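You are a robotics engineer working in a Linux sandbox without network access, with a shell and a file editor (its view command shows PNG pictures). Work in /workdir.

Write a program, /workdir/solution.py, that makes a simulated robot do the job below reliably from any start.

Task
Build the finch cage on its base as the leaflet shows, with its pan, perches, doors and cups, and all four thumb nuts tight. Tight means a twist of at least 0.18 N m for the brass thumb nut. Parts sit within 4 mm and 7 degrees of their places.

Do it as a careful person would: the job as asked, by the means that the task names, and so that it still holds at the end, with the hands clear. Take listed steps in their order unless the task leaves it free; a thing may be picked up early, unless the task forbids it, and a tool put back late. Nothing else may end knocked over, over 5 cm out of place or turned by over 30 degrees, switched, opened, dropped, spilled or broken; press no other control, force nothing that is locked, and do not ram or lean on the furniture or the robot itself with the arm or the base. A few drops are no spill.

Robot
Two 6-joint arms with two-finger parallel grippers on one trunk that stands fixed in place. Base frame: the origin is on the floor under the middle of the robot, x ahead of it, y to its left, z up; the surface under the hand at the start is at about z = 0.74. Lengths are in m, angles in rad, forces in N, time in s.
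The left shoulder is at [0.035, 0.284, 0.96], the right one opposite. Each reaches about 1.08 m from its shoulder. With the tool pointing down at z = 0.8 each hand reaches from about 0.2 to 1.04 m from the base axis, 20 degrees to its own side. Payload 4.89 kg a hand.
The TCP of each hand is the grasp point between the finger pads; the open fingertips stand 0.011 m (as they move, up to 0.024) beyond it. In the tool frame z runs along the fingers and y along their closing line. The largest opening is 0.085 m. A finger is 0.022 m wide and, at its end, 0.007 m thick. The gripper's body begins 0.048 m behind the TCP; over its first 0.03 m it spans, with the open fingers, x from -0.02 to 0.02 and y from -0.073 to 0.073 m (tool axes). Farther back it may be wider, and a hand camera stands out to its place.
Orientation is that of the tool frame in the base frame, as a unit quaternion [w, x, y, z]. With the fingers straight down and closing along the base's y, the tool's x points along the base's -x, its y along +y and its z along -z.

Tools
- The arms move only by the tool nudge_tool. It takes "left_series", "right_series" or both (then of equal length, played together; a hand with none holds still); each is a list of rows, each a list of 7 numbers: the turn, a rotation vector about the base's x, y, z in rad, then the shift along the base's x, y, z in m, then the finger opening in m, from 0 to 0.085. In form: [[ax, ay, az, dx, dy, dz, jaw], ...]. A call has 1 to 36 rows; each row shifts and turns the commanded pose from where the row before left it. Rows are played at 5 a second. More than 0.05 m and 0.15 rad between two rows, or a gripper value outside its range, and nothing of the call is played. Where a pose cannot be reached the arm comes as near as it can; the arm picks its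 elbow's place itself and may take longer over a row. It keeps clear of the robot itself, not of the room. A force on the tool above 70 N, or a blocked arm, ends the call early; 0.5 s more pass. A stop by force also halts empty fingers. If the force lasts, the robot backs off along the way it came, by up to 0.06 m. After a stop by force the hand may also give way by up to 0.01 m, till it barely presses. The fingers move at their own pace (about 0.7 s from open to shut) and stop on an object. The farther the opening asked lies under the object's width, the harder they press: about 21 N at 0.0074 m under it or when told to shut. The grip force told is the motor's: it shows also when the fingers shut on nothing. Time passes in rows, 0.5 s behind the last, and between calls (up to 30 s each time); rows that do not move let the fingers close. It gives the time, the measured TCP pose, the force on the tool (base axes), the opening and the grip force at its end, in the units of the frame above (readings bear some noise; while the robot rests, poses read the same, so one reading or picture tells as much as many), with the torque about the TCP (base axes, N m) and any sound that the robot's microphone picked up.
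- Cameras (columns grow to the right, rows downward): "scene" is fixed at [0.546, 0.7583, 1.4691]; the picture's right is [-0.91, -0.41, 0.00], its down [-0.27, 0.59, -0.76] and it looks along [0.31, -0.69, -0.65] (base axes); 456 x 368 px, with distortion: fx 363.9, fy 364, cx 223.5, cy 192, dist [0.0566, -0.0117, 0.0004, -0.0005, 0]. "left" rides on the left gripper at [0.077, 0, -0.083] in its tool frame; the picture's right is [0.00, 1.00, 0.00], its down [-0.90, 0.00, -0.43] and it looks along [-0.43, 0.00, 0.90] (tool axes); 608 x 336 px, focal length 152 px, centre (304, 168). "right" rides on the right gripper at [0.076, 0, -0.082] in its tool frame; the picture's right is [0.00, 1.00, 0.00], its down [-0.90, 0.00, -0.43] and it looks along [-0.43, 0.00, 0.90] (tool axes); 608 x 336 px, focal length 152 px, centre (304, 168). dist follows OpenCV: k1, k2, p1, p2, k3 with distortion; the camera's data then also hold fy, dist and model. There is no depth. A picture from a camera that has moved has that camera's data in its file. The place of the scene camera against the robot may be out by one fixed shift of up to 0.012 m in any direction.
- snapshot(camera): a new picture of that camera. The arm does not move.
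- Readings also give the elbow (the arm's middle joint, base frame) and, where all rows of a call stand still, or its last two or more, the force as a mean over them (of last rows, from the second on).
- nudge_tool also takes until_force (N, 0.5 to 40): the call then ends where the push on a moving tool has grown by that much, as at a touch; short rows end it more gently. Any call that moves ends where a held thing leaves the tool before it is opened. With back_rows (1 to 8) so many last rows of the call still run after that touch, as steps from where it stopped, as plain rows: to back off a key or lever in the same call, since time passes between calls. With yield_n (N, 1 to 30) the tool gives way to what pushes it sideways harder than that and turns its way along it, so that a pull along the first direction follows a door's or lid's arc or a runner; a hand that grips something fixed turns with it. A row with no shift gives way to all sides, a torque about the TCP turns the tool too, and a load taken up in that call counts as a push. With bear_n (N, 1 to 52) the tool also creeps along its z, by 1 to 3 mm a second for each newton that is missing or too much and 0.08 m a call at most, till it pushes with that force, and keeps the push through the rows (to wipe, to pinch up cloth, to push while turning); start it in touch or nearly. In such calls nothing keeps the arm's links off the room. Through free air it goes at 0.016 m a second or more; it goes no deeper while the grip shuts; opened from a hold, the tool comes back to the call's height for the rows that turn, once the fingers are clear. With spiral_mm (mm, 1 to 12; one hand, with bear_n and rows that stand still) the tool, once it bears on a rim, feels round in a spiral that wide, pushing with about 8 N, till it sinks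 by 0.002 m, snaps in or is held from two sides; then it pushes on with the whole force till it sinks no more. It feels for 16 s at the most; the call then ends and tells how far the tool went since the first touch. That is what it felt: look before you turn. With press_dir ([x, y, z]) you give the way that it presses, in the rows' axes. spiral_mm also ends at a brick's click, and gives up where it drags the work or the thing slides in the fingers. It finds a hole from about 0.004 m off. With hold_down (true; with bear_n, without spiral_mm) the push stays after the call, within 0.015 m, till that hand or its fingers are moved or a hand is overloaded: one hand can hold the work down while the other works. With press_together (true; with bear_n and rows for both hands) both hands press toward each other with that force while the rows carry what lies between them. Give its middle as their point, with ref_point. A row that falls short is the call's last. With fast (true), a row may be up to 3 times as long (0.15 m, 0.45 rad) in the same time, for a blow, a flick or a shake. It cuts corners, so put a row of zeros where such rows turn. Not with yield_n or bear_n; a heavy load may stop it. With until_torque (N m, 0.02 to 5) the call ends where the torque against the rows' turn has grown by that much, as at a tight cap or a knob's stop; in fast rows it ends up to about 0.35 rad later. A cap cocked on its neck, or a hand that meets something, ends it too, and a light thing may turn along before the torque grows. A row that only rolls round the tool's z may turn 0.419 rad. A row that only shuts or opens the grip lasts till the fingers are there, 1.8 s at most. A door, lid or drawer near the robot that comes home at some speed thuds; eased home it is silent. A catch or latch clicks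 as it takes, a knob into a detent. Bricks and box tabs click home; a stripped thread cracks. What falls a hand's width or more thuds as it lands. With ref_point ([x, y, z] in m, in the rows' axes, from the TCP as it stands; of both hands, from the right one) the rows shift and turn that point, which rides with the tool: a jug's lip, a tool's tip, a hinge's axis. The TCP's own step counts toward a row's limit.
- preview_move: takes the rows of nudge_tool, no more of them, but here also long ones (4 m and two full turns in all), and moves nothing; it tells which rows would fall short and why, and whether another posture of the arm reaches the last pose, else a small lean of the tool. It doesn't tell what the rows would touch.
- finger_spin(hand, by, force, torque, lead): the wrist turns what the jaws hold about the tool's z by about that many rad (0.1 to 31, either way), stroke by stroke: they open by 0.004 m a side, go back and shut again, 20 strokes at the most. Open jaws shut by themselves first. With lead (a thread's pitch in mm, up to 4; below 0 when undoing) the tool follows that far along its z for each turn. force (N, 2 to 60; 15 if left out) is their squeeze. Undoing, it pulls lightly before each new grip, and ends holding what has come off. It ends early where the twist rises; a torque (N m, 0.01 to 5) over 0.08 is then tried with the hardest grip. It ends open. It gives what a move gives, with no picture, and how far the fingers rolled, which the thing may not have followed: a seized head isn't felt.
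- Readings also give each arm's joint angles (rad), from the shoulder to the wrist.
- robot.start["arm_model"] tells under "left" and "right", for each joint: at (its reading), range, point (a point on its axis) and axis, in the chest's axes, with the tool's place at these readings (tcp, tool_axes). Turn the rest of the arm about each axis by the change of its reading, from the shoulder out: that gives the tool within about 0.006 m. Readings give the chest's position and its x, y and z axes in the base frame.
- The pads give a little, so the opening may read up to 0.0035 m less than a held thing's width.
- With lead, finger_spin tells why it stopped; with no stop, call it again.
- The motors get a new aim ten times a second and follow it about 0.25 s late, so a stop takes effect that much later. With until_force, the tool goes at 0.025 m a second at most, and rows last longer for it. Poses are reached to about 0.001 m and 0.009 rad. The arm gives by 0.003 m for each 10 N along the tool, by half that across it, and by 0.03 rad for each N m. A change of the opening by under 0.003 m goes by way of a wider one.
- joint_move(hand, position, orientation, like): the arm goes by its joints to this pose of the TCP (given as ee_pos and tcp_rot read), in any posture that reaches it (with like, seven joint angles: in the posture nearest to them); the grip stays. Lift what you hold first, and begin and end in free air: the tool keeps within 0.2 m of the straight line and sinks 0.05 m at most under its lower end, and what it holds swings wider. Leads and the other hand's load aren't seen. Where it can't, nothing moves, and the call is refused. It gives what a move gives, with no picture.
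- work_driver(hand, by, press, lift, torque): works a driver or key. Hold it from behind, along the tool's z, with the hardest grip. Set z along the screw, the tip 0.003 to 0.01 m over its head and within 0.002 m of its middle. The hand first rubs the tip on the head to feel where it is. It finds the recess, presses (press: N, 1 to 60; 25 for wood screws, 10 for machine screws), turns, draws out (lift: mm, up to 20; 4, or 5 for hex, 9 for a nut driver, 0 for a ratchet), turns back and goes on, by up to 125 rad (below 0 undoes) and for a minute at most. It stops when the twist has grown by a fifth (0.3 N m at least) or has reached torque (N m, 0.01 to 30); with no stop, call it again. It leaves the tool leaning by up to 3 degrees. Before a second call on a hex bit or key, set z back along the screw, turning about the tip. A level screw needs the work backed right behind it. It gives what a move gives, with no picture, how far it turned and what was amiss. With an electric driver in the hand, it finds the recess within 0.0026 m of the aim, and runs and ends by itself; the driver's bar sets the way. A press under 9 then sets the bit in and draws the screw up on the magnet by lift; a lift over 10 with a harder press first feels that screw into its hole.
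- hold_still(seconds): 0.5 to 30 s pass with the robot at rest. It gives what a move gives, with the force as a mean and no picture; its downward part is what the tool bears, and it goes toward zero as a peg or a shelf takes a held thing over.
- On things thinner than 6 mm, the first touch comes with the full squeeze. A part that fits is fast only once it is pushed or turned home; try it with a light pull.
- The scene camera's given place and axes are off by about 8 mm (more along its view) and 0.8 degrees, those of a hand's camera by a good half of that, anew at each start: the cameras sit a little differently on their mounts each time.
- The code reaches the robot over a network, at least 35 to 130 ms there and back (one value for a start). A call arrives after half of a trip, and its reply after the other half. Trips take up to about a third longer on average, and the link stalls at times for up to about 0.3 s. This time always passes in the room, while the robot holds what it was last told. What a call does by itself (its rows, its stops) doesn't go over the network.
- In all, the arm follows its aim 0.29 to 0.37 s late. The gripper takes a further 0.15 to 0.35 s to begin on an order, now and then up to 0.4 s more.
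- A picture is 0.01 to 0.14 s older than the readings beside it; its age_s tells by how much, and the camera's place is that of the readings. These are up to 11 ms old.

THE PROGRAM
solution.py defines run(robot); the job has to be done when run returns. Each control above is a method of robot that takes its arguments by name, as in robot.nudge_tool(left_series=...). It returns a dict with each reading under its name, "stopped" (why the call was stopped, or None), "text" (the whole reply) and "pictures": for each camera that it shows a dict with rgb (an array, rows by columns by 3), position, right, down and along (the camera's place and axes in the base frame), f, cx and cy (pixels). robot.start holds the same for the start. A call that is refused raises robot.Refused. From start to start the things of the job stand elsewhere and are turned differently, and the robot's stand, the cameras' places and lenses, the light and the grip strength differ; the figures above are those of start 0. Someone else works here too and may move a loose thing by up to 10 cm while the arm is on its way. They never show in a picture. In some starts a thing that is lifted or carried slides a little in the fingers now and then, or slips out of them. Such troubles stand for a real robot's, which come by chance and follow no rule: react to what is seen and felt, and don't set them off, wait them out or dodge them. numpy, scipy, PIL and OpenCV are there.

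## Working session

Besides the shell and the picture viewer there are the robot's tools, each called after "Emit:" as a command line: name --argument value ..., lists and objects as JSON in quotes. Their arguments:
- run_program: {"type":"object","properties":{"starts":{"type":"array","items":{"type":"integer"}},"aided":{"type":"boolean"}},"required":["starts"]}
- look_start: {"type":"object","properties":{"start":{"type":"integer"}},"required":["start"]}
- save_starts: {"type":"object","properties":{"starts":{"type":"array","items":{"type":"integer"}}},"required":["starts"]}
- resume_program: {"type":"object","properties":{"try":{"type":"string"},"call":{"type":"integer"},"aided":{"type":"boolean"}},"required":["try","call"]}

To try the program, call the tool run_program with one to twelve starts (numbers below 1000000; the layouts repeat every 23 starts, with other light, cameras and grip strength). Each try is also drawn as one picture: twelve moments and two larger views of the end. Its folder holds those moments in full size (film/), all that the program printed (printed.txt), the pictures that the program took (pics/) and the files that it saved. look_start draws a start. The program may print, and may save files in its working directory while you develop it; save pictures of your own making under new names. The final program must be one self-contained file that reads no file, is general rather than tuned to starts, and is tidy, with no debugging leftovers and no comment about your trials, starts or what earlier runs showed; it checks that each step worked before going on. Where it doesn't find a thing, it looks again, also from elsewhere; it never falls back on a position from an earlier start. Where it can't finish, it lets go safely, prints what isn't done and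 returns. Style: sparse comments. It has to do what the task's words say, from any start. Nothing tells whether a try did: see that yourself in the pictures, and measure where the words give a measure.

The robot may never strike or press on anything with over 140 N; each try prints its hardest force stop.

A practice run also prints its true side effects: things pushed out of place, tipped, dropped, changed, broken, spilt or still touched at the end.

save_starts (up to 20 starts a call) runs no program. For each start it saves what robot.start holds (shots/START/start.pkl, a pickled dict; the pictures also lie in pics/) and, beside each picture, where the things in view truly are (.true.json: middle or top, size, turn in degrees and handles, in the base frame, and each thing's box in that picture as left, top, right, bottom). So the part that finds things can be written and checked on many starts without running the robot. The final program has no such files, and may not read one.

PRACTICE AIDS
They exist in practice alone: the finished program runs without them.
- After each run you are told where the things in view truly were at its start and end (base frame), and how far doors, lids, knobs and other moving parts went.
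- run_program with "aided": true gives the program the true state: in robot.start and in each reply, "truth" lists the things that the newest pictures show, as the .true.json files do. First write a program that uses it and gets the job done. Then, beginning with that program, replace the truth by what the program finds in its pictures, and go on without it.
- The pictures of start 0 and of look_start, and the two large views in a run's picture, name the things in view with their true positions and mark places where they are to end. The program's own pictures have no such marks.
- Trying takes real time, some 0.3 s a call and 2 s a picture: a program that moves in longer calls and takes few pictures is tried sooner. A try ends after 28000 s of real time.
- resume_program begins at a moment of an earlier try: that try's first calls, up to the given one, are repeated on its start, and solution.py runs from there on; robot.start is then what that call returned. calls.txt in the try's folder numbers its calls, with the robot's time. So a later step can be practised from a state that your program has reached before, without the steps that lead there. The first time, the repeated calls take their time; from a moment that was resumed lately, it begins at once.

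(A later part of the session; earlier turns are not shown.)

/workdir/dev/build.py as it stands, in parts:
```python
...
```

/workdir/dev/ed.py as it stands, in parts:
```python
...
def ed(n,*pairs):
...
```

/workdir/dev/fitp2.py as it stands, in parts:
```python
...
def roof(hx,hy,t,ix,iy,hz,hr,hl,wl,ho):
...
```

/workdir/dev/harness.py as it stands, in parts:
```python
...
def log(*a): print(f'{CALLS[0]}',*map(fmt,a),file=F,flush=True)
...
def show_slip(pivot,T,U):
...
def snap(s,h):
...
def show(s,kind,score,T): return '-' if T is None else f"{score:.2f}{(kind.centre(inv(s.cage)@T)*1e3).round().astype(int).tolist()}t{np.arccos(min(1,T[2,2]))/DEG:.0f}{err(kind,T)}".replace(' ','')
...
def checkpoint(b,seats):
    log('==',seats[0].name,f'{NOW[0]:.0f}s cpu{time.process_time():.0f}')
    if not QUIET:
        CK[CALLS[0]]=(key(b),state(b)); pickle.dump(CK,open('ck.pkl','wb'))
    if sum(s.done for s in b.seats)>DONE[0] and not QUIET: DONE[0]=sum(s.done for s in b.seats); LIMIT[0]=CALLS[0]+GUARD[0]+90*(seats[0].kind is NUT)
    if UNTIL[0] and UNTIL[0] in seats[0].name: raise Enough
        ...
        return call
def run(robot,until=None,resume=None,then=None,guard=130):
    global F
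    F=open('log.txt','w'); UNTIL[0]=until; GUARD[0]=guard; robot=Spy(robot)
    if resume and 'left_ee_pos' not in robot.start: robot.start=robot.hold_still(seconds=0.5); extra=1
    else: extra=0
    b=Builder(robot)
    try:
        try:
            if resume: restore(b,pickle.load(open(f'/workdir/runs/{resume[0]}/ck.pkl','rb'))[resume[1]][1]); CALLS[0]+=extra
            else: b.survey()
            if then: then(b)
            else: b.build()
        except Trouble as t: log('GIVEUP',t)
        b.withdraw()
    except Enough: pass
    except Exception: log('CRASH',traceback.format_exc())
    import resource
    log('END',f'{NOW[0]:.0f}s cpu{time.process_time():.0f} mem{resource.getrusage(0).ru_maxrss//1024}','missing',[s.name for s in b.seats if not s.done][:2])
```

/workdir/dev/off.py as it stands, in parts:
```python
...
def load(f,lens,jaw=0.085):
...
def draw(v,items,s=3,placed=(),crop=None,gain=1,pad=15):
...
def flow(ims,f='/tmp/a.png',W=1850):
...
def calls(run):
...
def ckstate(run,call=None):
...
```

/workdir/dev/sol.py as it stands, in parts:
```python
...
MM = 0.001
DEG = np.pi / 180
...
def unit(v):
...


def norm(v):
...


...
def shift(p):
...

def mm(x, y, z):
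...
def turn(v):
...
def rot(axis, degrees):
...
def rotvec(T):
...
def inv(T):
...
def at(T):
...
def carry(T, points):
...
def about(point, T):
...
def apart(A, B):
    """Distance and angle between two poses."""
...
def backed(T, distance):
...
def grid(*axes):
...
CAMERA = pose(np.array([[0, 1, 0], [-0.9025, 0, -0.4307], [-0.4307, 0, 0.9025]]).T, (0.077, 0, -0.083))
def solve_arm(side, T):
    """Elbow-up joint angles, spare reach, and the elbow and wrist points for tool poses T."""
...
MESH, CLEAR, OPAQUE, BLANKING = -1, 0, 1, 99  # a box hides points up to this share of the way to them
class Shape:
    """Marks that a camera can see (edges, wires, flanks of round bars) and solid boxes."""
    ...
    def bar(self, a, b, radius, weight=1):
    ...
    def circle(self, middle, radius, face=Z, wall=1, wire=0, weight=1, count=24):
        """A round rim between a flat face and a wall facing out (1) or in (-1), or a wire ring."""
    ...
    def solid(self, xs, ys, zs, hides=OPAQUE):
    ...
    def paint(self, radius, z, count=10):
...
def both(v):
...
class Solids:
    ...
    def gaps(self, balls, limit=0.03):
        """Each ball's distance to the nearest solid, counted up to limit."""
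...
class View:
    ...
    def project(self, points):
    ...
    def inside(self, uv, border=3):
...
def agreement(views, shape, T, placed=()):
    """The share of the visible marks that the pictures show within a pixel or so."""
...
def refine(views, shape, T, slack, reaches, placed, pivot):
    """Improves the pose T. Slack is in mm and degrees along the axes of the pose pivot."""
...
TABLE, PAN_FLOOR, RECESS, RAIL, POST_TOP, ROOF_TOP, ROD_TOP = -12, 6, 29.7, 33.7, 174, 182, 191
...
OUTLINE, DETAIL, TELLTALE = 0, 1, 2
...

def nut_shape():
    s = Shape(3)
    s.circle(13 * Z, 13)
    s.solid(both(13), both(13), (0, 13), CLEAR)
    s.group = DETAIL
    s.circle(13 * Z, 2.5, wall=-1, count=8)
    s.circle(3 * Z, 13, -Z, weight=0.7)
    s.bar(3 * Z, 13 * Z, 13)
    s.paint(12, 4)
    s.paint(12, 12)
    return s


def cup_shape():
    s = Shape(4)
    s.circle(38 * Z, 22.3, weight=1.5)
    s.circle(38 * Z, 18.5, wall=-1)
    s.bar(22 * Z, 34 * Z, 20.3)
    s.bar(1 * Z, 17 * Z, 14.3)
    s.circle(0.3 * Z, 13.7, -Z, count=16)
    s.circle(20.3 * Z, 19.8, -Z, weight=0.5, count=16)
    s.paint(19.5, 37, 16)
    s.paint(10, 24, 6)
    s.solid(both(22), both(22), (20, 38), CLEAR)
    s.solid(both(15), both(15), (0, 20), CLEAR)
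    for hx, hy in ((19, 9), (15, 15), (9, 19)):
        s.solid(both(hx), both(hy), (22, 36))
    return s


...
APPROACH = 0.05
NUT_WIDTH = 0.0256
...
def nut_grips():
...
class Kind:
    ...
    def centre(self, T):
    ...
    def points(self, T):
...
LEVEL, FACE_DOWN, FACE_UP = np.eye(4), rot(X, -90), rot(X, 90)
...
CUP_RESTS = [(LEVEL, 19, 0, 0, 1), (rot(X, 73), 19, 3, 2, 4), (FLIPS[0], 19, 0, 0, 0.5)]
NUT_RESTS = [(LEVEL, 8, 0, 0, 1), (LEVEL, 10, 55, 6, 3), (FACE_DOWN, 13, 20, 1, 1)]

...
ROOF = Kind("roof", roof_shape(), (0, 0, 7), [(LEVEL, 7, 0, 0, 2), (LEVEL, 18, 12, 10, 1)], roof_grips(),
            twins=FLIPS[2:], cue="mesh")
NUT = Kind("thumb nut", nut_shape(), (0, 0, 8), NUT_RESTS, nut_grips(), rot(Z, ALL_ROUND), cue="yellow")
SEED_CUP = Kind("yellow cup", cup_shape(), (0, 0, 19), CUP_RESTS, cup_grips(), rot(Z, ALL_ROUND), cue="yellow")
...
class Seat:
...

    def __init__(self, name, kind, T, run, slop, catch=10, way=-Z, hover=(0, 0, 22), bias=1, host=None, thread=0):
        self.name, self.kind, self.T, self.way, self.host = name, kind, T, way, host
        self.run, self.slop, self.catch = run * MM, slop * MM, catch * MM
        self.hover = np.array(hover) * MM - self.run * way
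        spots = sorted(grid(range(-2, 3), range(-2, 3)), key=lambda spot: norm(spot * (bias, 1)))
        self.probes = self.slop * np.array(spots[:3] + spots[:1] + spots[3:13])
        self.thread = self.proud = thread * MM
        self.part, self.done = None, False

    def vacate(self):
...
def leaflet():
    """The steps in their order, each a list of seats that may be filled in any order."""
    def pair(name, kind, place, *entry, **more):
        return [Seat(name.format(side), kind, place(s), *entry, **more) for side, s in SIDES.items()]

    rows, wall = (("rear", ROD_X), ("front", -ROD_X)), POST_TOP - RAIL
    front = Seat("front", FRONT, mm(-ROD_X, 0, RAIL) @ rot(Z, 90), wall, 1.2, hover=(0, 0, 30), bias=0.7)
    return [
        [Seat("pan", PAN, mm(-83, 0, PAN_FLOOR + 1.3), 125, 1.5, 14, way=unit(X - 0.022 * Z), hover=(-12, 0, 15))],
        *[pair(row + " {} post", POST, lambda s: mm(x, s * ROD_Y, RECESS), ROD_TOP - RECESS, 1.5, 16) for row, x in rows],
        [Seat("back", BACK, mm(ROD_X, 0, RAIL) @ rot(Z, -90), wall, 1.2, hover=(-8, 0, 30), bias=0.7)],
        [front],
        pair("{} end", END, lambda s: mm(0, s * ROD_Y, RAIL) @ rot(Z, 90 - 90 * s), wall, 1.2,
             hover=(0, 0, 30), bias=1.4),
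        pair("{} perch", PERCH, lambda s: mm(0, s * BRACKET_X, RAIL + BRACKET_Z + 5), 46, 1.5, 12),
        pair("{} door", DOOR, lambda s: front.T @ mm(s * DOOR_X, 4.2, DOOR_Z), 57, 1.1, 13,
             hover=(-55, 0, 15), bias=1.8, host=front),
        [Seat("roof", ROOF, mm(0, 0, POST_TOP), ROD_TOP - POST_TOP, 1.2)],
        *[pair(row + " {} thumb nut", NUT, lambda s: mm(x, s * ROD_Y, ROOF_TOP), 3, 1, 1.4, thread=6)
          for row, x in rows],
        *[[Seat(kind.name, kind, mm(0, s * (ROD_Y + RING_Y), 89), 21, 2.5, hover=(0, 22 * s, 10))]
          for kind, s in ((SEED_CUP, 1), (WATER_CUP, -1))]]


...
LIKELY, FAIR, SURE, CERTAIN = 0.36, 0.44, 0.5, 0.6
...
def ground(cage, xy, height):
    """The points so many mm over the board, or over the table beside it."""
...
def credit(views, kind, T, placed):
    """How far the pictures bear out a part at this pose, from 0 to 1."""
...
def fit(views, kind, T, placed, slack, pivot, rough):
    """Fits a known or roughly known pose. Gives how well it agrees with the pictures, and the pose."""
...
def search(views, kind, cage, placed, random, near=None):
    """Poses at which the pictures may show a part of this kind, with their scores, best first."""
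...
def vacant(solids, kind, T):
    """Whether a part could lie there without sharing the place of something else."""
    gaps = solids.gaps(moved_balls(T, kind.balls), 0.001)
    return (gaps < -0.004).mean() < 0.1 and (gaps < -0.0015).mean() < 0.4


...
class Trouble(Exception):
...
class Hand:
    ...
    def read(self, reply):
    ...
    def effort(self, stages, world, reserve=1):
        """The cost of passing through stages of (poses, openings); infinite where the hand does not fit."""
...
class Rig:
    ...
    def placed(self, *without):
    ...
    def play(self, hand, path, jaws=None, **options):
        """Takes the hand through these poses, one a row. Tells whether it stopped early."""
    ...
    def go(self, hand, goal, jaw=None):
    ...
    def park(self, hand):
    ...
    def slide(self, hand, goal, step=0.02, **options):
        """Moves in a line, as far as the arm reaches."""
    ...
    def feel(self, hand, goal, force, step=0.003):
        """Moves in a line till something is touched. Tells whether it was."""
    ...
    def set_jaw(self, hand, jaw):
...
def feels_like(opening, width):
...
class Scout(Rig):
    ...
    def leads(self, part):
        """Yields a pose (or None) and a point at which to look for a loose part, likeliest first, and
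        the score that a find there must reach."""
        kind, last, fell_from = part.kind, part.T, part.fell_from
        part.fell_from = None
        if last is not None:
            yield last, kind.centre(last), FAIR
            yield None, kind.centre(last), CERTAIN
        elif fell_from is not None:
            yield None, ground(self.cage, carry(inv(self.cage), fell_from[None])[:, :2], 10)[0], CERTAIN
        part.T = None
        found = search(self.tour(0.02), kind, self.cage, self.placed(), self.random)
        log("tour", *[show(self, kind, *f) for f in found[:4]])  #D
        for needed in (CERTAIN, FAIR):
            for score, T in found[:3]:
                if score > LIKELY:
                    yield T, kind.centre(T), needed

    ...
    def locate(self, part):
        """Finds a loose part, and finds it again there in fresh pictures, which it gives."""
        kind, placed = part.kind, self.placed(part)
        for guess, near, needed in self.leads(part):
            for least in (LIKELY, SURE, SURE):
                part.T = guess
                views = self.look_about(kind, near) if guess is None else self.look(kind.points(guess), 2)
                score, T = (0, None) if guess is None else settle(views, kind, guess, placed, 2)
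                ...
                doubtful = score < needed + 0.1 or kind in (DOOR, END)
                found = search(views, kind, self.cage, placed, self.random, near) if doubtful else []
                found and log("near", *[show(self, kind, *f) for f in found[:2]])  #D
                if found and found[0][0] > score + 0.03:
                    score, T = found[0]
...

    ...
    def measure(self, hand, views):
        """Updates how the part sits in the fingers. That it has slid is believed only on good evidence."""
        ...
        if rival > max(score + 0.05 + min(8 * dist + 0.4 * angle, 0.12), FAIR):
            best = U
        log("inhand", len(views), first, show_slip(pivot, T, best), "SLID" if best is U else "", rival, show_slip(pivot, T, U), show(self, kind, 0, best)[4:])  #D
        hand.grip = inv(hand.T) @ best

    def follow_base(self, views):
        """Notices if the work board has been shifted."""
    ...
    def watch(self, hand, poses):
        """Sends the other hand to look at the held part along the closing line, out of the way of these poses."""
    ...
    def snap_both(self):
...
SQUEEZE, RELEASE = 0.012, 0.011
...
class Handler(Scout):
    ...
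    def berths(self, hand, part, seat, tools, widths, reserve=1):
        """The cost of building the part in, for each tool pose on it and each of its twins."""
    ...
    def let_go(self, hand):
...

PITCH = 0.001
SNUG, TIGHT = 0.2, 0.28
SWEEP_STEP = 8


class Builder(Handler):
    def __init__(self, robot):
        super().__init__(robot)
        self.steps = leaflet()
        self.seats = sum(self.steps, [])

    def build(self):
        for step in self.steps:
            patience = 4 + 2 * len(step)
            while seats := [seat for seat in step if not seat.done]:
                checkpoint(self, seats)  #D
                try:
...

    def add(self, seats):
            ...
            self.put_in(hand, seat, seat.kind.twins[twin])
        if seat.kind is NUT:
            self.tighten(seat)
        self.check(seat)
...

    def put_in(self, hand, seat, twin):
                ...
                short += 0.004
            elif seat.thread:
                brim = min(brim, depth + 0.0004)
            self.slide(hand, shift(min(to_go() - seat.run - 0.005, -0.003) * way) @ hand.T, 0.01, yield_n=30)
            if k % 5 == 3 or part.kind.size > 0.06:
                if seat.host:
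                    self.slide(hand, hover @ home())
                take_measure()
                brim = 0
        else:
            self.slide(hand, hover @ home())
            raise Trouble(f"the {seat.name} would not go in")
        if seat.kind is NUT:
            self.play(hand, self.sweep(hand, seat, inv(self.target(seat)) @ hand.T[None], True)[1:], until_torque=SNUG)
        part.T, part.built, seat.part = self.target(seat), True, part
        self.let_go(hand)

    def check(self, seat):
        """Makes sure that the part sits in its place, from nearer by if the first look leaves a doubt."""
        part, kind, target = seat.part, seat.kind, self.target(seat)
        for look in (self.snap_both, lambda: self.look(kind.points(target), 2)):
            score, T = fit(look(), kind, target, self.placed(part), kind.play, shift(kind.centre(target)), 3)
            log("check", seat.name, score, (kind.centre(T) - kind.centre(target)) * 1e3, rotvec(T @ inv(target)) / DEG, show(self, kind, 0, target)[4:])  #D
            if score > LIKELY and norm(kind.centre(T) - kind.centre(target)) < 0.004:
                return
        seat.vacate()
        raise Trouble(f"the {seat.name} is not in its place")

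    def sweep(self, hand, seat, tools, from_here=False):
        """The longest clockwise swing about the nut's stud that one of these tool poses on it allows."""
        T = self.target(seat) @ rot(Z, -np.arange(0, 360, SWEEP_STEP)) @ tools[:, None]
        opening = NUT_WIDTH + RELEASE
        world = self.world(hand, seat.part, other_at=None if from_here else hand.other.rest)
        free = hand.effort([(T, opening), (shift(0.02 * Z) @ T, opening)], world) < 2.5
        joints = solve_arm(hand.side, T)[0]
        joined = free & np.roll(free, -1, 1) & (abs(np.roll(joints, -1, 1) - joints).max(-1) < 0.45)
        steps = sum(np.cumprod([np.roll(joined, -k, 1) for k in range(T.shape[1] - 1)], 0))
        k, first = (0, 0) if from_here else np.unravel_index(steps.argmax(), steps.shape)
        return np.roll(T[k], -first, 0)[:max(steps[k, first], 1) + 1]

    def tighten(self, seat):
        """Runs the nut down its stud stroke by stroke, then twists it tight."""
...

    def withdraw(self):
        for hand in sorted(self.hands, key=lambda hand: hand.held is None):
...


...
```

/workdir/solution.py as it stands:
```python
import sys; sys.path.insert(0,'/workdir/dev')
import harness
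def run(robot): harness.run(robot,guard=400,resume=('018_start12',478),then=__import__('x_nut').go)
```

View /workdir/runs/021_start12/film.png

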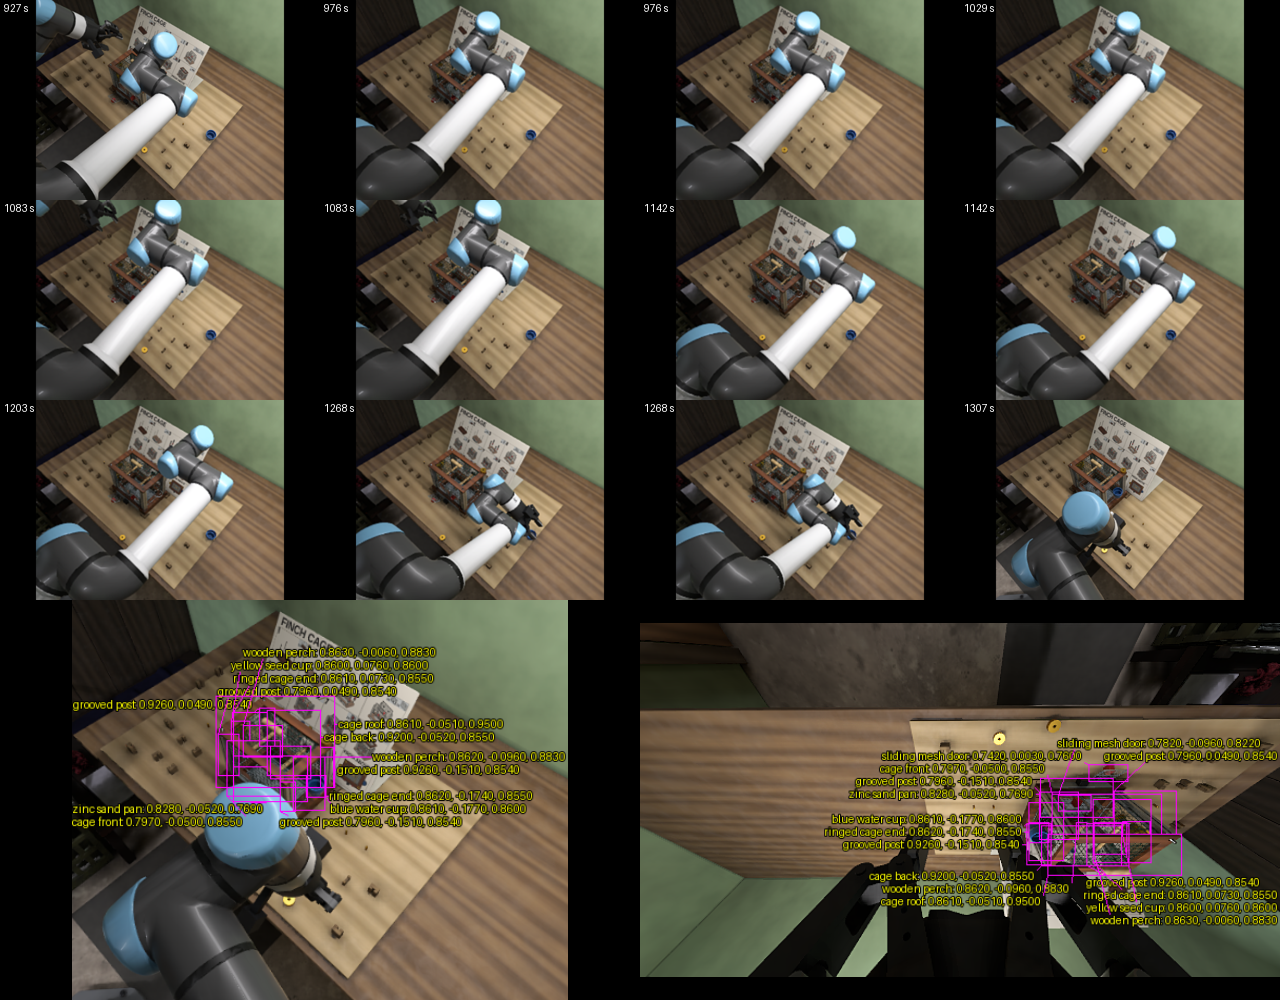

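```bash
cd /workdir; ls -l --time-style=+%T runs/021_start12/pics/*.png | awk '{print $6,$7}' | sed 's/runs.*pics.//' | tr '\n' ' '; echo; ls -l --time-style=+%T runs/020_start12/pics/*.png | awk '{print $6,$7}' | sed 's/runs.*pics.//' | head -18| tr '\n' ' '; echo; sed -n '556,562p' runs/021_start12/calls.txt
```

```text
00:00:00 528_right.png 00:00:00 531_right.png 00:00:00 533_right.png 00:00:00 535_right.png 00:00:00 597_right.png 00:00:00 601_left.png 00:00:00 603_left.png 00:00:00 605_left.png 00:00:00 668_left.png 00:00:00 670_left.png 00:00:00 672_left.png 00:00:00 678_left.png 00:00:00 679_right.png 00:00:00 685_left.png 00:00:00 686_right.png 00:00:00 690_right.png 00:00:00 692_right.png 00:00:00 694_right.png 00:00:00 700_left.png 00:00:00 701_right.png 00:00:00 707_left.png 00:00:00 708_right.png 
00:00:00 528_right.png 00:00:00 531_left.png 00:00:00 533_left.png 00:00:00 535_left.png 00:00:00 542_left.png 00:00:00 543_right.png 00:00:00 559_left.png 00:00:00 560_right.png 00:00:00 644_left.png 00:00:00 645_right.png 00:00:00 648_right.png 00:00:00 650_right.png 00:00:00 652_right.png 00:00:00 658_left.png 00:00:00 659_right.png 00:00:00 673_right.png 00:00:00 675_right.png 00:00:00 677_right.png 
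556 1089.8 s nudge_tool
557 1091.1 s nudge_tool
558 1093.7 s nudge_tool
559 1096.9 s nudge_tool
560 1098.2 s nudge_tool
561 1100.8 s nudge_tool
562 1104.4 s nudge_tool
```

```bash
cd /workdir; for r in 018_start12 018_start16 019_start12 020_start12 021_start12; do echo $r $(stat -c '%w' runs/$r/solution.py runs/$r/log.txt runs/$r/truth.txt runs/$r/meas.pkl | cut -c12-19) end $(stat -c '%y' runs/$r/log.txt| cut -c12-19) $(tail -1 runs/$r/log.txt | cut -c1-30); done; nproc; uptime
```

```text
018_start12 17:20:34 17:20:36 17:20:37 17:24:26 end 17:53:10 530 END 1018s cpu101 mem294 mi
018_start16 17:20:36 17:20:37 17:20:39 17:24:17 end 17:52:04 499 END 925s cpu98 mem294 miss
019_start12 18:07:24 18:32:59 18:33:02 18:34:11 end 18:35:18 506 END 998s cpu4 mem154 missi
020_start12 18:37:19 18:37:21 18:37:25 18:38:31 end 19:01:56 812 END 1520s cpu26 mem255 mis
021_start12 19:15:17 19:15:19 19:15:23 19:25:50 end 19:38:13 654 END 1307s cpu7 mem150 miss
2
 19:49:15 up  7:00,  0 users,  load average: 0.00, 0.00, 0.00
```

```bash
cd /workdir/dev
cat > /tmp/v.py <<'E'
from off import *
run='020_start12'
c=calls(run); C,L,d=ckstate(run,591)
def sh(r,top,bot,hole):
    s=Shape(3); s.circle(top*Z,r); s.solid(both(r),both(r),(0,top),CLEAR); s.circle(top*Z,hole,wall=-1,count=8); s.circle(bot*Z,r,-Z,weight=.7); s.bar(bot*Z,top*Z,r); return s
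for ks,p in (((481,483,485),(59,210,0.5)),((594,596,598),(-52.5,-167,0))):
    V=[load(c[k],L,.06 if k not in(485,598) else .04) for k in ks]
    out=[]
    for r,h in grid((12.3,12.5,12.7,13,13.2),(9,9.5,10,10.5)):
        s=sh(r,13,13-h,2.5); T=C@mm(*p)
        for _ in range(2): T=refine(V,s,T,(2,2,2,.01,.01,.01),(3,2,1.5),[],T)
        out.append((agreement(V,s,T),r,h,at(inv(C)@T)*1e3))
    for o in sorted(out,key=lambda o:-o[0])[:5]: print('%.3f'%o[0],*o[1:])
ims=[]
for k in c:
    if 683<k<720:
        v=load(c[k],L); v.name=k
        for p in ((-210,-241,8),(-236,-128,8)):
            P=carry(C,np.array([p])*MM); u=v.project(P)[0]
            if norm(P[0]-at(v.T))<.2 and v.inside(u,30): ims.append(draw(v,[],6,(),[u[0]-25,u[1]-22,u[0]+25,u[1]+22],gain=1.4))
flow(ims)
E
python3 - < /tmp/v.py; awk '$1>=700 && $1<=721' ../runs/020_start12/log.txt | cut -c1-170
```

```text
0.805 13.0 9.5 [ 58.62 210.54   1.15]
0.804 13.0 10.0 [ 58.56 210.52   1.23]
0.803 13.0 9.0 [ 58.6  210.54   1.19]
0.796 12.7 10.0 [ 58.54 210.48   1.21]
0.792 12.7 9.0 [ 58.48 210.46   1.26]
0.702 12.3 9.5 [ -52.06 -166.5     1.02]
0.700 12.3 9.0 [ -51.93 -166.59    1.01]
0.699 12.5 9.0 [ -52.03 -166.45    0.99]
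0.699 12.5 9.5 [ -52.11 -166.42    0.98]
0.696 12.5 10.0 [ -52.18 -166.42    0.93]
700   mv 1373s l 11  [68.0 217.0 80.1] e [-0.8 -1.3 -1.2] 0.17 F [0.5 0.1 -0.2] w60.3 
702   mv 1378s l 21  [68.4 183.0 100.2] e [0.1 -0.2 1.7] 0.34 F [0.6 -0.3 0.6] w60.3 
703 track thumb nut 0.00[71,162,11]t27
703 near 0.35[1,184,11]t61 0.34[-9,126,8]t0
704   mv 1383s l 14  [-236.7 432.7 310.6] e [1.8 0.1 1.8] 0.13 F [-0.4 0.0 -0.9] w60.3 
705   mv 1385s r 9  [-147.8 -218.2 56.1] e [5.8 1.7 1.4] 0.23 F [0.4 0.8 -1.0] w60.2 
707   mv 1388s r 12  [-210.5 -238.7 84.8] e [-3.2 -2.4 0.3] 0.40 F [-0.1 -0.3 0.0] w60.2 
708 track thumb nut 0.51[-210,-239,10]t88
708 near 0.44[-240,-143,14]t21 0.39[-215,-246,11]t91
708 TROUBLE no hand can get at the thumb nut
708 == rear right thumb nut 1388s cpu22
709   mv 1391s r 5  [-227.0 -105.7 77.5] e [-2.5 1.9 -1.1] 0.16 F [-0.3 0.0 -0.7] w60.2 
711   mv 1395s r 12  [-187.3 -93.2 53.4] e [2.6 -1.5 -0.2] 0.53 F [0.6 0.4 -1.1] w60.2 
712 track thumb nut 0.82[-236,-126,9]t2
712 pick thumb nut right 1.09 at[3.4 0.0 27.8] z[-0.3 0.0 -1.0] skew0 open40 world z[0.1 -0.3 -1.0] x[-0.2 0.9 -0.3]
713   mv 1399s r 15  [-240.0 -107.9 75.0] e [0.9 0.3 -1.0] 0.27 F [-0.2 -0.5 -0.6] w39.6 
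714 confirm 0.80 True 0.56[-236,-126,9]t2
715   mv 1402s r 10 uf4 [-236.9 -122.4 28.7] e [0.3 -0.1 0.5] 0.59 F [0.7 0.7 0.5] w39.6 
716   mv 1403s r 1  [-236.9 -122.4 28.8] e [0.0 0.0 0.1] 0.16 F [-0.6 -0.3 0.0] w26.0 
717   mv 1405s r 5  [-237.7 -121.5 68.6] e [-0.9 1.0 -0.2] 0.16 F [0.3 0.1 -0.2] w26.0 
717 put rear right thumb nut right tool z [0.2 0.2 -1.0] x [-0.7 -0.7 -0.3]
718   mv 1410s r 19  [63.4 -101.9 241.7] e [0.7 0.4 0.3] 0.26 F [-0.3 0.0 -0.6] w26.0 
719   mv 1414s l 19  [-9.2 -20.5 355.1] e [-3.3 1.6 -1.6] 0.17 F [-0.5 -0.4 0.2] w60.3 
721 inhand 2 0.53 [-2.0 0.0 2.0 0.0 4.3 -0.4] SLID 0.70 [-2.0 0.0 2.0 0.0 4.3 -0.4] [67,-98,220]t4
721 base 0.62 0.72 [1.3 0.6 0.0]
```

View /tmp/a.png

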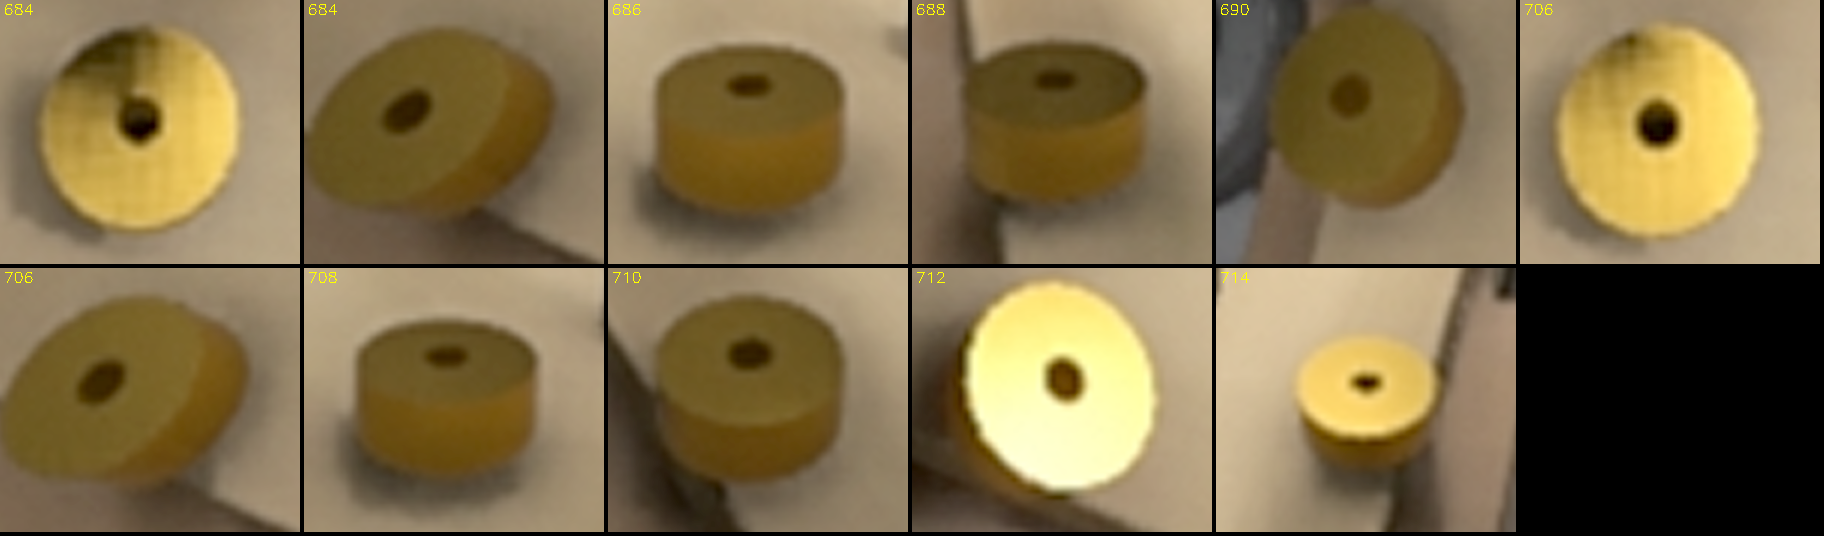

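```bash
cd /workdir/dev; cat ed.py; cat > /tmp/e.py <<'E'
from ed import ed
ed(40,("def nut_shape():","def cup_shape",'''def nut_shape():
    s = Shape(3)
    s.circle(14 * Z, 12.7)
    s.solid(both(13), both(13), (0, 14), CLEAR)
    s.group = DETAIL
    s.circle(14 * Z, 2.6, wall=-1, count=8)
    s.circle(4.4 * Z, 12.7, -Z, weight=0.7)
    s.bar(4.4 * Z, 14 * Z, 12.7)
    s.paint(12, 5)
    s.paint(12, 13)
    return s


'''))
ed(42,("NUT_RESTS = [(LEVEL, 8, 0, 0, 1), (LEVEL, 10, 55, 6, 3)","NUT_RESTS = [(LEVEL, 9, 0, 0, 1), (LEVEL, 11, 55, 6, 3)"),
 ("nut_shape(), (0, 0, 8)","nut_shape(), (0, 0, 9)"),
 ("ROOF_TOP), 3, 1, 1.4, thread=6)\n          for row, x in rows],","ROOF_TOP), 3, thread=6.2) for row, x in rows],"),
 ("run, slop, catch=10","run, slop=1, catch=10"))
ed(45,("    return (gaps < -0.004).mean() < 0.1 and (gaps < -0.0015).mean() < 0.4",
"    inside = solids.gaps(np.r_[kind.centre(T), 0]) < -0.002\n    return (gaps < -0.004).mean() < 0.1 and (gaps < -0.0015).mean() < 0.4 and not inside"))
ed(60,("""        elif fell_from is not None:
            yield None, ground(self.cage, carry(inv(self.cage), fell_from[None])[:, :2], 10)[0], CERTAIN
""","""        if fell_from is not None:
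            local = carry(inv(self.cage), fell_from[None])
            if any(p.built and p.kind is ROOF for p in self.parts) and (abs(local[0, :2]) < (0.09, 0.125)).all():
                yield None, at(self.cage @ mm(0, 0, ROOF_TOP)) + local[0] * (0.5, 0.5, 0), CERTAIN
            yield None, ground(self.cage, local[:, :2], 10)[0], CERTAIN
"""),
("                found = search(views, kind, self.cage, placed, self.random, near) if doubtful else []\n",
"                floor = self.cage @ mm(0, 0, ROOF_TOP * (near[2] - self.cage[2, 3] > POST_TOP * MM))\n                found = search(views, kind, floor, placed, self.random, near) if doubtful else []\n"),
("""            best = U
        log("inhand", len(views), first, show_slip(pivot, T, best), "SLID" if best is U else "", rival""",
"""            others = [view for view in views if view.lens is not hand.lens]
            if credit(others, kind, U, placed) < credit(others, kind, best, placed) + 0.1:
                sight = unit(at(pivot) - at(hand.T @ CAMERA))  # the hand's own camera cannot judge the distance
                U = shift(sight * (sight @ (at(pivot) - at(U @ inv(T) @ pivot)))) @ U
            best = U
        log("inhand", len(views), first, show_slip(pivot, T, best), "SLID" if best is U else "", rival"""))
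ed(80,("PITCH = 0.001","    def build(self)",'''PITCH = 0.001
TWISTS = (0.3, 0.21)  # N m: what a nut is tightened to, and what will do if the pads slip before that
SWEEP_STEP = 8


class Builder(Handler):
    def __init__(self, robot):
        super().__init__(robot)
        self.steps = leaflet()
        self.seats = sum(self.steps, [])
        self.doubtful = []

'''),
("        if seat.kind is NUT:\n            self.tighten(seat)","    def withdraw(self)",'''        if seat.thread:
            if not (self.tighten(seat) and self.in_place(seat)):
                self.doubtful.append(seat)
        elif not self.in_place(seat):
            seat.vacate()
            raise Trouble(f"the {seat.name} is not in its place")
        seat.done = True

    def put_in(self, hand, seat, twin):
        def home():
            return self.target(seat) @ twin @ inv(hand.grip)

        part, R = hand.held, self.cage[:3, :3]
        log("put", seat.name, hand.name, "tool z", home()[:3, 2], "x", home()[:3, 0])  #D
        self.park(hand.other)
        self.go(hand, shift(R @ seat.hover) @ home())
        if not seat.thread:
            self.watch(hand, [home(), backed(home(), APPROACH), shift(-seat.run / 2 * R @ seat.way) @ home()])
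        self.take_measure(hand, seat)
        if np.isinf(self.berths(hand, part, seat, (twin @ inv(hand.grip))[None], np.array([hand.width]), 0)[0, 0]):
            raise Trouble(f"the {part.kind.name} has shifted in the fingers")
        if not (self.start_thread if seat.thread else self.feel_in)(hand, seat, home):
            self.slide(hand, shift(R @ seat.hover) @ home())
            raise Trouble(f"the {seat.name} would not go in")
        part.T, part.built, seat.part = self.target(seat), True, part
        self.let_go(hand)

    def take_measure(self, hand, seat):
        views = [self.snap(hand)] if seat.thread else self.snap_both()
        self.measure(hand, views)
        self.follow_base(views)
        if seat.host:
            host = seat.host.part
            pivot = shift(host.kind.centre(host.T))
            host.T = fit(views, host.kind, host.T, self.placed(host), 0.8 * host.kind.play, pivot, 3)[1]

    def feel_in(self, hand, seat, home):
        """Feels for the seat's mouth and slides the part home. Tells whether it got there."""
        R = self.cage[:3, :3]
        way = R @ seat.way
        across = np.array([np.cross(way, R[:, 1]), R[:, 1]])

        def to_go():
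            return (at(home()) - at(hand.T)) @ way

        short = 0.004
        for k, aside in enumerate(seat.probes @ across):
            mouth = shift(aside - (seat.run + 0.004) * way) @ home()
            self.feel(hand, mouth, 3, 0.005)
            if norm(across @ (at(hand.T) - at(mouth))) > 0.4 * seat.slop:
                self.slide(hand, mouth, yield_n=30)
            self.feel(hand, shift((seat.catch + 0.007) * way) @ mouth, 2.5, 0.0013)
            log("probe", k, (seat.run - to_go()) * 1e3, show(self, seat.kind, 0, hand.T @ hand.grip)[4:])  #D
            if seat.run - to_go() > seat.catch:
                for force in (4, 8):
                    if to_go() > 0.0015:
                        self.feel(hand, shift(aside / 2 + 0.002 * way) @ home(), force, 0.005)
                log("left", to_go() * 1e3)  #D
                if to_go() < short:
                    return True
                short += 0.004
            self.slide(hand, shift(min(to_go() - seat.run - 0.005, -0.003) * way) @ hand.T, 0.01, yield_n=30)
            if k % 5 == 3 or seat.kind.size > 0.06:
                if seat.host:
                    self.slide(hand, shift(R @ seat.hover) @ home())
                self.take_measure(hand, seat)
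        return False

    def start_thread(self, hand, seat, home):
        """Feels a nut onto its stud and gives it a first turn. Tells whether it runs."""
        for width in (5, 8):
            self.feel(hand, shift((seat.run + 0.007) * Z) @ home(), 3, 0.005)
            self.feel(hand, shift(-0.002 * Z) @ home(), 2, 0.002)
            log("touch", (at(hand.T) - at(home())) * 1e3)  #D
            self.play(hand, [hand.T] * 2, bear_n=4, spiral_mm=width, press_dir=[0, 0, -1])
            middle = hand.T
            log("spiral", (at(hand.T) - at(home())) * 1e3)  #D
            if all(self.feel(hand, shift(aside * X) @ middle, 3, 0.001) for aside in both(0.003)):
                if not self.play(hand, self.sweep(hand, seat, middle[None], True)[1:12], until_torque=TWISTS[-1]):
                    return True
                self.slide(hand, middle)
            self.feel(hand, shift(0.01 * Z) @ hand.T, 6)
            self.take_measure(hand, seat)
        return False

    def in_place(self, seat):
        """Whether the part sits in its place; looks from nearer by if the first look leaves a doubt."""
        part, kind, target = seat.part, seat.kind, self.target(seat)
        for look in (self.snap_both, lambda: self.look(kind.points(target), 2)):
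            score, T = fit(look(), kind, target, self.placed(part), kind.play, shift(kind.centre(target)), 3)
            log("check", seat.name, score, (kind.centre(T) - kind.centre(target)) * 1e3, rotvec(T @ inv(target)) / DEG, show(self, kind, 0, target)[4:])  #D
            if score > LIKELY and norm(kind.centre(T) - kind.centre(target)) < 0.004:
                return True
        return False

    def sweep(self, hand, seat, tools, from_here=False):
        """The longest clockwise swing about the nut's stud that one of these tool poses allows."""
        T = about(at(self.target(seat)), rot(Z, -np.arange(0, 360, SWEEP_STEP))) @ tools[:, None]
        opening = NUT_WIDTH + RELEASE
        world = self.world(hand, seat.part, other_at=hand.other.rest)
        free = hand.effort([(T, opening), (shift(0.02 * Z) @ T, opening)], world) < 2.5
        joints = solve_arm(hand.side, T)[0]
        joined = free & np.roll(free, -1, 1) & (abs(np.roll(joints, -1, 1) - joints).max(-1) < 0.45)
        steps = sum(np.cumprod([np.roll(joined, -k, 1) for k in range(T.shape[1] - 1)], 0))
        k, first = (0, 0) if from_here else np.unravel_index(steps.argmax(), steps.shape)
        return np.roll(T[k], -first, 0)[:max(steps[k, first], 2) + 1]

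    def tighten(self, seat):
        """Runs the nut down its stud stroke by stroke, then twists it. Tells whether it is tight."""
        def raised(poses, by=0):
            return shift(np.multiply.outer(np.maximum(seat.proud + by, 0), Z)) @ poses

        tools = self.cage @ seat.T @ mm(0, 0, 1.5) @ nut_grips()[0]["tool"][::2]
        sweep, hand = max(((self.sweep(h, seat, tools), h) for h in self.hands), key=lambda s: len(s[0]))
        sink = np.arange(len(sweep)) * SWEEP_STEP / 360 * PITCH
        log("sweep", hand.name, len(sweep), sweep[0, :3, 2])  #D
        self.park(hand.other)
        self.go(hand, raised(sweep[0], 0.022), NUT_WIDTH + RELEASE)
        self.feel(hand, raised(sweep[0]), 4, 0.005)
        try:
            while seat.proud > -2 * PITCH:
                self.set_jaw(hand, NUT_WIDTH - SQUEEZE)
                if not feels_like(hand.width, NUT_WIDTH):
                    seat.vacate()
                    raise Trouble(f"the {seat.name} has come off its stud")
                snug = self.play(hand, raised(sweep, -sink)[:0:-3][::-1], fast=True, until_torque=TWISTS[-1])
                reached = apart(sweep, hand.T)[1].argmin()
                seat.proud -= max(sink[reached], 0.2 * PITCH)
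                self.play(hand, [hand.T, *raised(sweep[:reached + 1:3][::-1])], NUT_WIDTH + RELEASE, fast=True)
                if (snug or seat.proud < 0) and self.twist_tight(hand, raised(sweep[0]), at(seat.part.T)):
                    log("tight at", seat.proud * 1e3)  #D
                    seat.proud = 0
                    seat.part.T = self.target(seat)
                    return True
            return False
        finally:
            self.set_jaw(hand, NUT_WIDTH + RELEASE)
            self.slide(hand, shift(0.025 * Z) @ hand.T, 0.012)

    def twist_tight(self, hand, start, stud):
        for torque in TWISTS:
            self.slide(hand, start, yield_n=30)
            self.set_jaw(hand, NUT_WIDTH - SQUEEZE)
            stopped = self.play(hand, about(stud, rot(Z, -np.arange(2, 41, 2))) @ hand.T, until_torque=torque)
            log("twist", torque, stopped, apart(start, hand.T)[1] / DEG, hand.torque * 100)  #D
            self.set_jaw(hand, NUT_WIDTH + RELEASE)
            if stopped:
                return True
        self.slide(hand, start)
        return False

'''),
("if not seat.done]\n    print(","if not seat.done or seat in builder.doubtful]\n    print("))
E
python3 - < /tmp/e.py; python3 - <<'E'
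import re
s=open('harness.py').read()
s=s.replace("""f'{NOW[0]:.0f}s cpu{time.process_time():.0f}')
    if not QUIET:""","""f'{NOW[0]:.0f}s cpu{time.process_time():.0f}',time.strftime('%H:%M'))
    if not QUIET:""")
open('harness.py','w').write(s)
E
python3 build.py; python3 -c "import sol"; cat an.py stock.py; cat /tmp/stock.txt | grep -i nut | head -30
```

```text
import glob
def ed(n,*pairs):
    f=glob.glob(f'/workdir/src/{n}_*.py')[0]; s=open(f).read()
    for p in pairs:
        if len(p)==2:
            assert s.count(p[0])>=1,('missing',p[0][:60]); assert s.count(p[0])==1,('many',p[0][:60]); s=s.replace(p[0],p[1])
        else:
            a=s.index(p[0]); b=s.index(p[1],a+1) if p[1] else len(s); s=s[:a]+p[2]+s[b:]
    open(f,'w').write(s)
# python3 dev/an.py RUN.. -> anomalies only
import sys,re
for run in sys.argv[1:]:
    print('#####',run); step=''; out=[]
    for l in open(f'/workdir/runs/{run}/log.txt'):
        l=l.rstrip(); w=l.split()
        if len(w)<2: continue
        E=re.search(r'E\[(-?\d+),(-?\d+),(-?\d+)\]',l); big=E and max(abs(int(x)) for x in E.groups())>=3
        if w[1]=='==': step=l; continue
        odd=(w[1] in('TROUBLE','GIVEUP','GUARD','CRASH','END','tour','cage','tight') or 'STOP' in l or 'NOTE' in l or 'SLID' in l or (w[1]=='probe' and w[2]!='0') or (w[1]=='left' and abs(float(w[2]))>2)
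            or (big and w[1] in('track','confirm','inhand','check','stock')) or (w[1]=='check' and float(w[[i for i,x in enumerate(w) if re.match(r'\d\.\d\d$',x)][0]])<.55) or 'MOVED' in l or not w[0].isdigit())
        if odd:
            if step: print(step); step=''
            print('  ',l[:170])
# run take_stock offline on survey pictures; compare with truth; save layouts to dev/layouts.pkl
from off import *
import harness,re
harness.F=open('/dev/null','w')
class R0:
    start=pickle.load(open('/workdir/shots/0/start.pkl','rb')); Refused=RuntimeError
KEY={'pan':'pan','post':'post','front':'front','back':'back','perch':'perch','roof':'roof','door':'door','end':'end','yellow cup':'yellow','blue cup':'blue'}
def boxmid(kind,T):
    B=kind.shape.boxes; return carry(T,((B[:,:3]-B[:,3:6]).min(0)+(B[:,:3]+B[:,3:6]).max(0))[None]/2)[0]
if __name__=='__main__':
  for run in sys.argv[1:]:
    n=int(run.split('start')[1])%23; V,C=prep(run,26); b=Builder(R0); b.cage=C; b.unseen=[]; t=time.time(); b.take_stock(V); out=[]
    for p in b.parts:
        if p.T is None: out.append('NO '+p.kind.name); continue
        if p.kind.name in KEY:
            d,tt=min((norm(boxmid(p.kind,p.T)-x['centre']),x['tilt']) for x in truth(n) if KEY[p.kind.name] in x['name'].split())
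            tilt=np.arccos(min(1,p.T[2,2]))/DEG
            if d>.003 or (abs(tilt-tt)>3 and p.kind is not PERCH): out.append(f'{p.kind.name} off {d*1e3:.0f} t{tilt:.0f}/{tt}')
    print(run,f'{time.time()-t:.0f}s',(at(C)-trueC(n))*1e3,rotvec(C)*1e3,out,flush=True)
    os.makedirs('layouts',exist_ok=True); pickle.dump((C,[p.T for p in b.parts]),open(f'layouts/{n}.pkl','wb'))
```

```bash
cd /workdir/dev; python3 - <<'E'
s=open('harness.py').read()
s=s.replace("def run(robot,until=None,resume=None,then=None,guard=130):\n    global F\n","""def shorten(b):
    tighten,play=b.tighten,b.play
    def short(seat):
        if sum(s.done for s in b.seats if s.thread)==3: return tighten(seat)
        n=[0]
        def p(*a,**k):
            r=play(*a,**k)
            if k.get('fast') and k.get('until_torque'): n[0]+=1; return n[0]>1
            return r
        b.play=p; b.twist_tight=lambda *a: True
        try: tighten(seat)
        finally: del b.play,b.twist_tight
        seat.proud=.0052; seat.part.T=b.target(seat); return True
    b.tighten=short
def run(robot,until=None,resume=None,then=None,guard=130,quick=False):
    global F
""").replace("    b=Builder(robot)\n","    b=Builder(robot)\n    if quick: shorten(b)\n")
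open('harness.py','w').write(s)
s=open('an.py').read().replace("'cage','tight')","'cage','tight','twist','spiral')").replace("or 'STOP' in l or 'NOTE' in l","or (('STOP' in l or 'NOTE' in l) and 'it sank' not in l)")
open('an.py','w').write(s)
E
cd ..; python3 dev/build.py dev "guard=150,quick=True"; cd dev; cp sol.py /tmp/sol_a.py
(R=$(cd ../runs; ls -d 007_* 016_* 017_* 018_start16 018_start19 018_start20); nice python3 stock.py $R > /tmp/stock.txt 2>&1 &)
```

```text
(no output)
```

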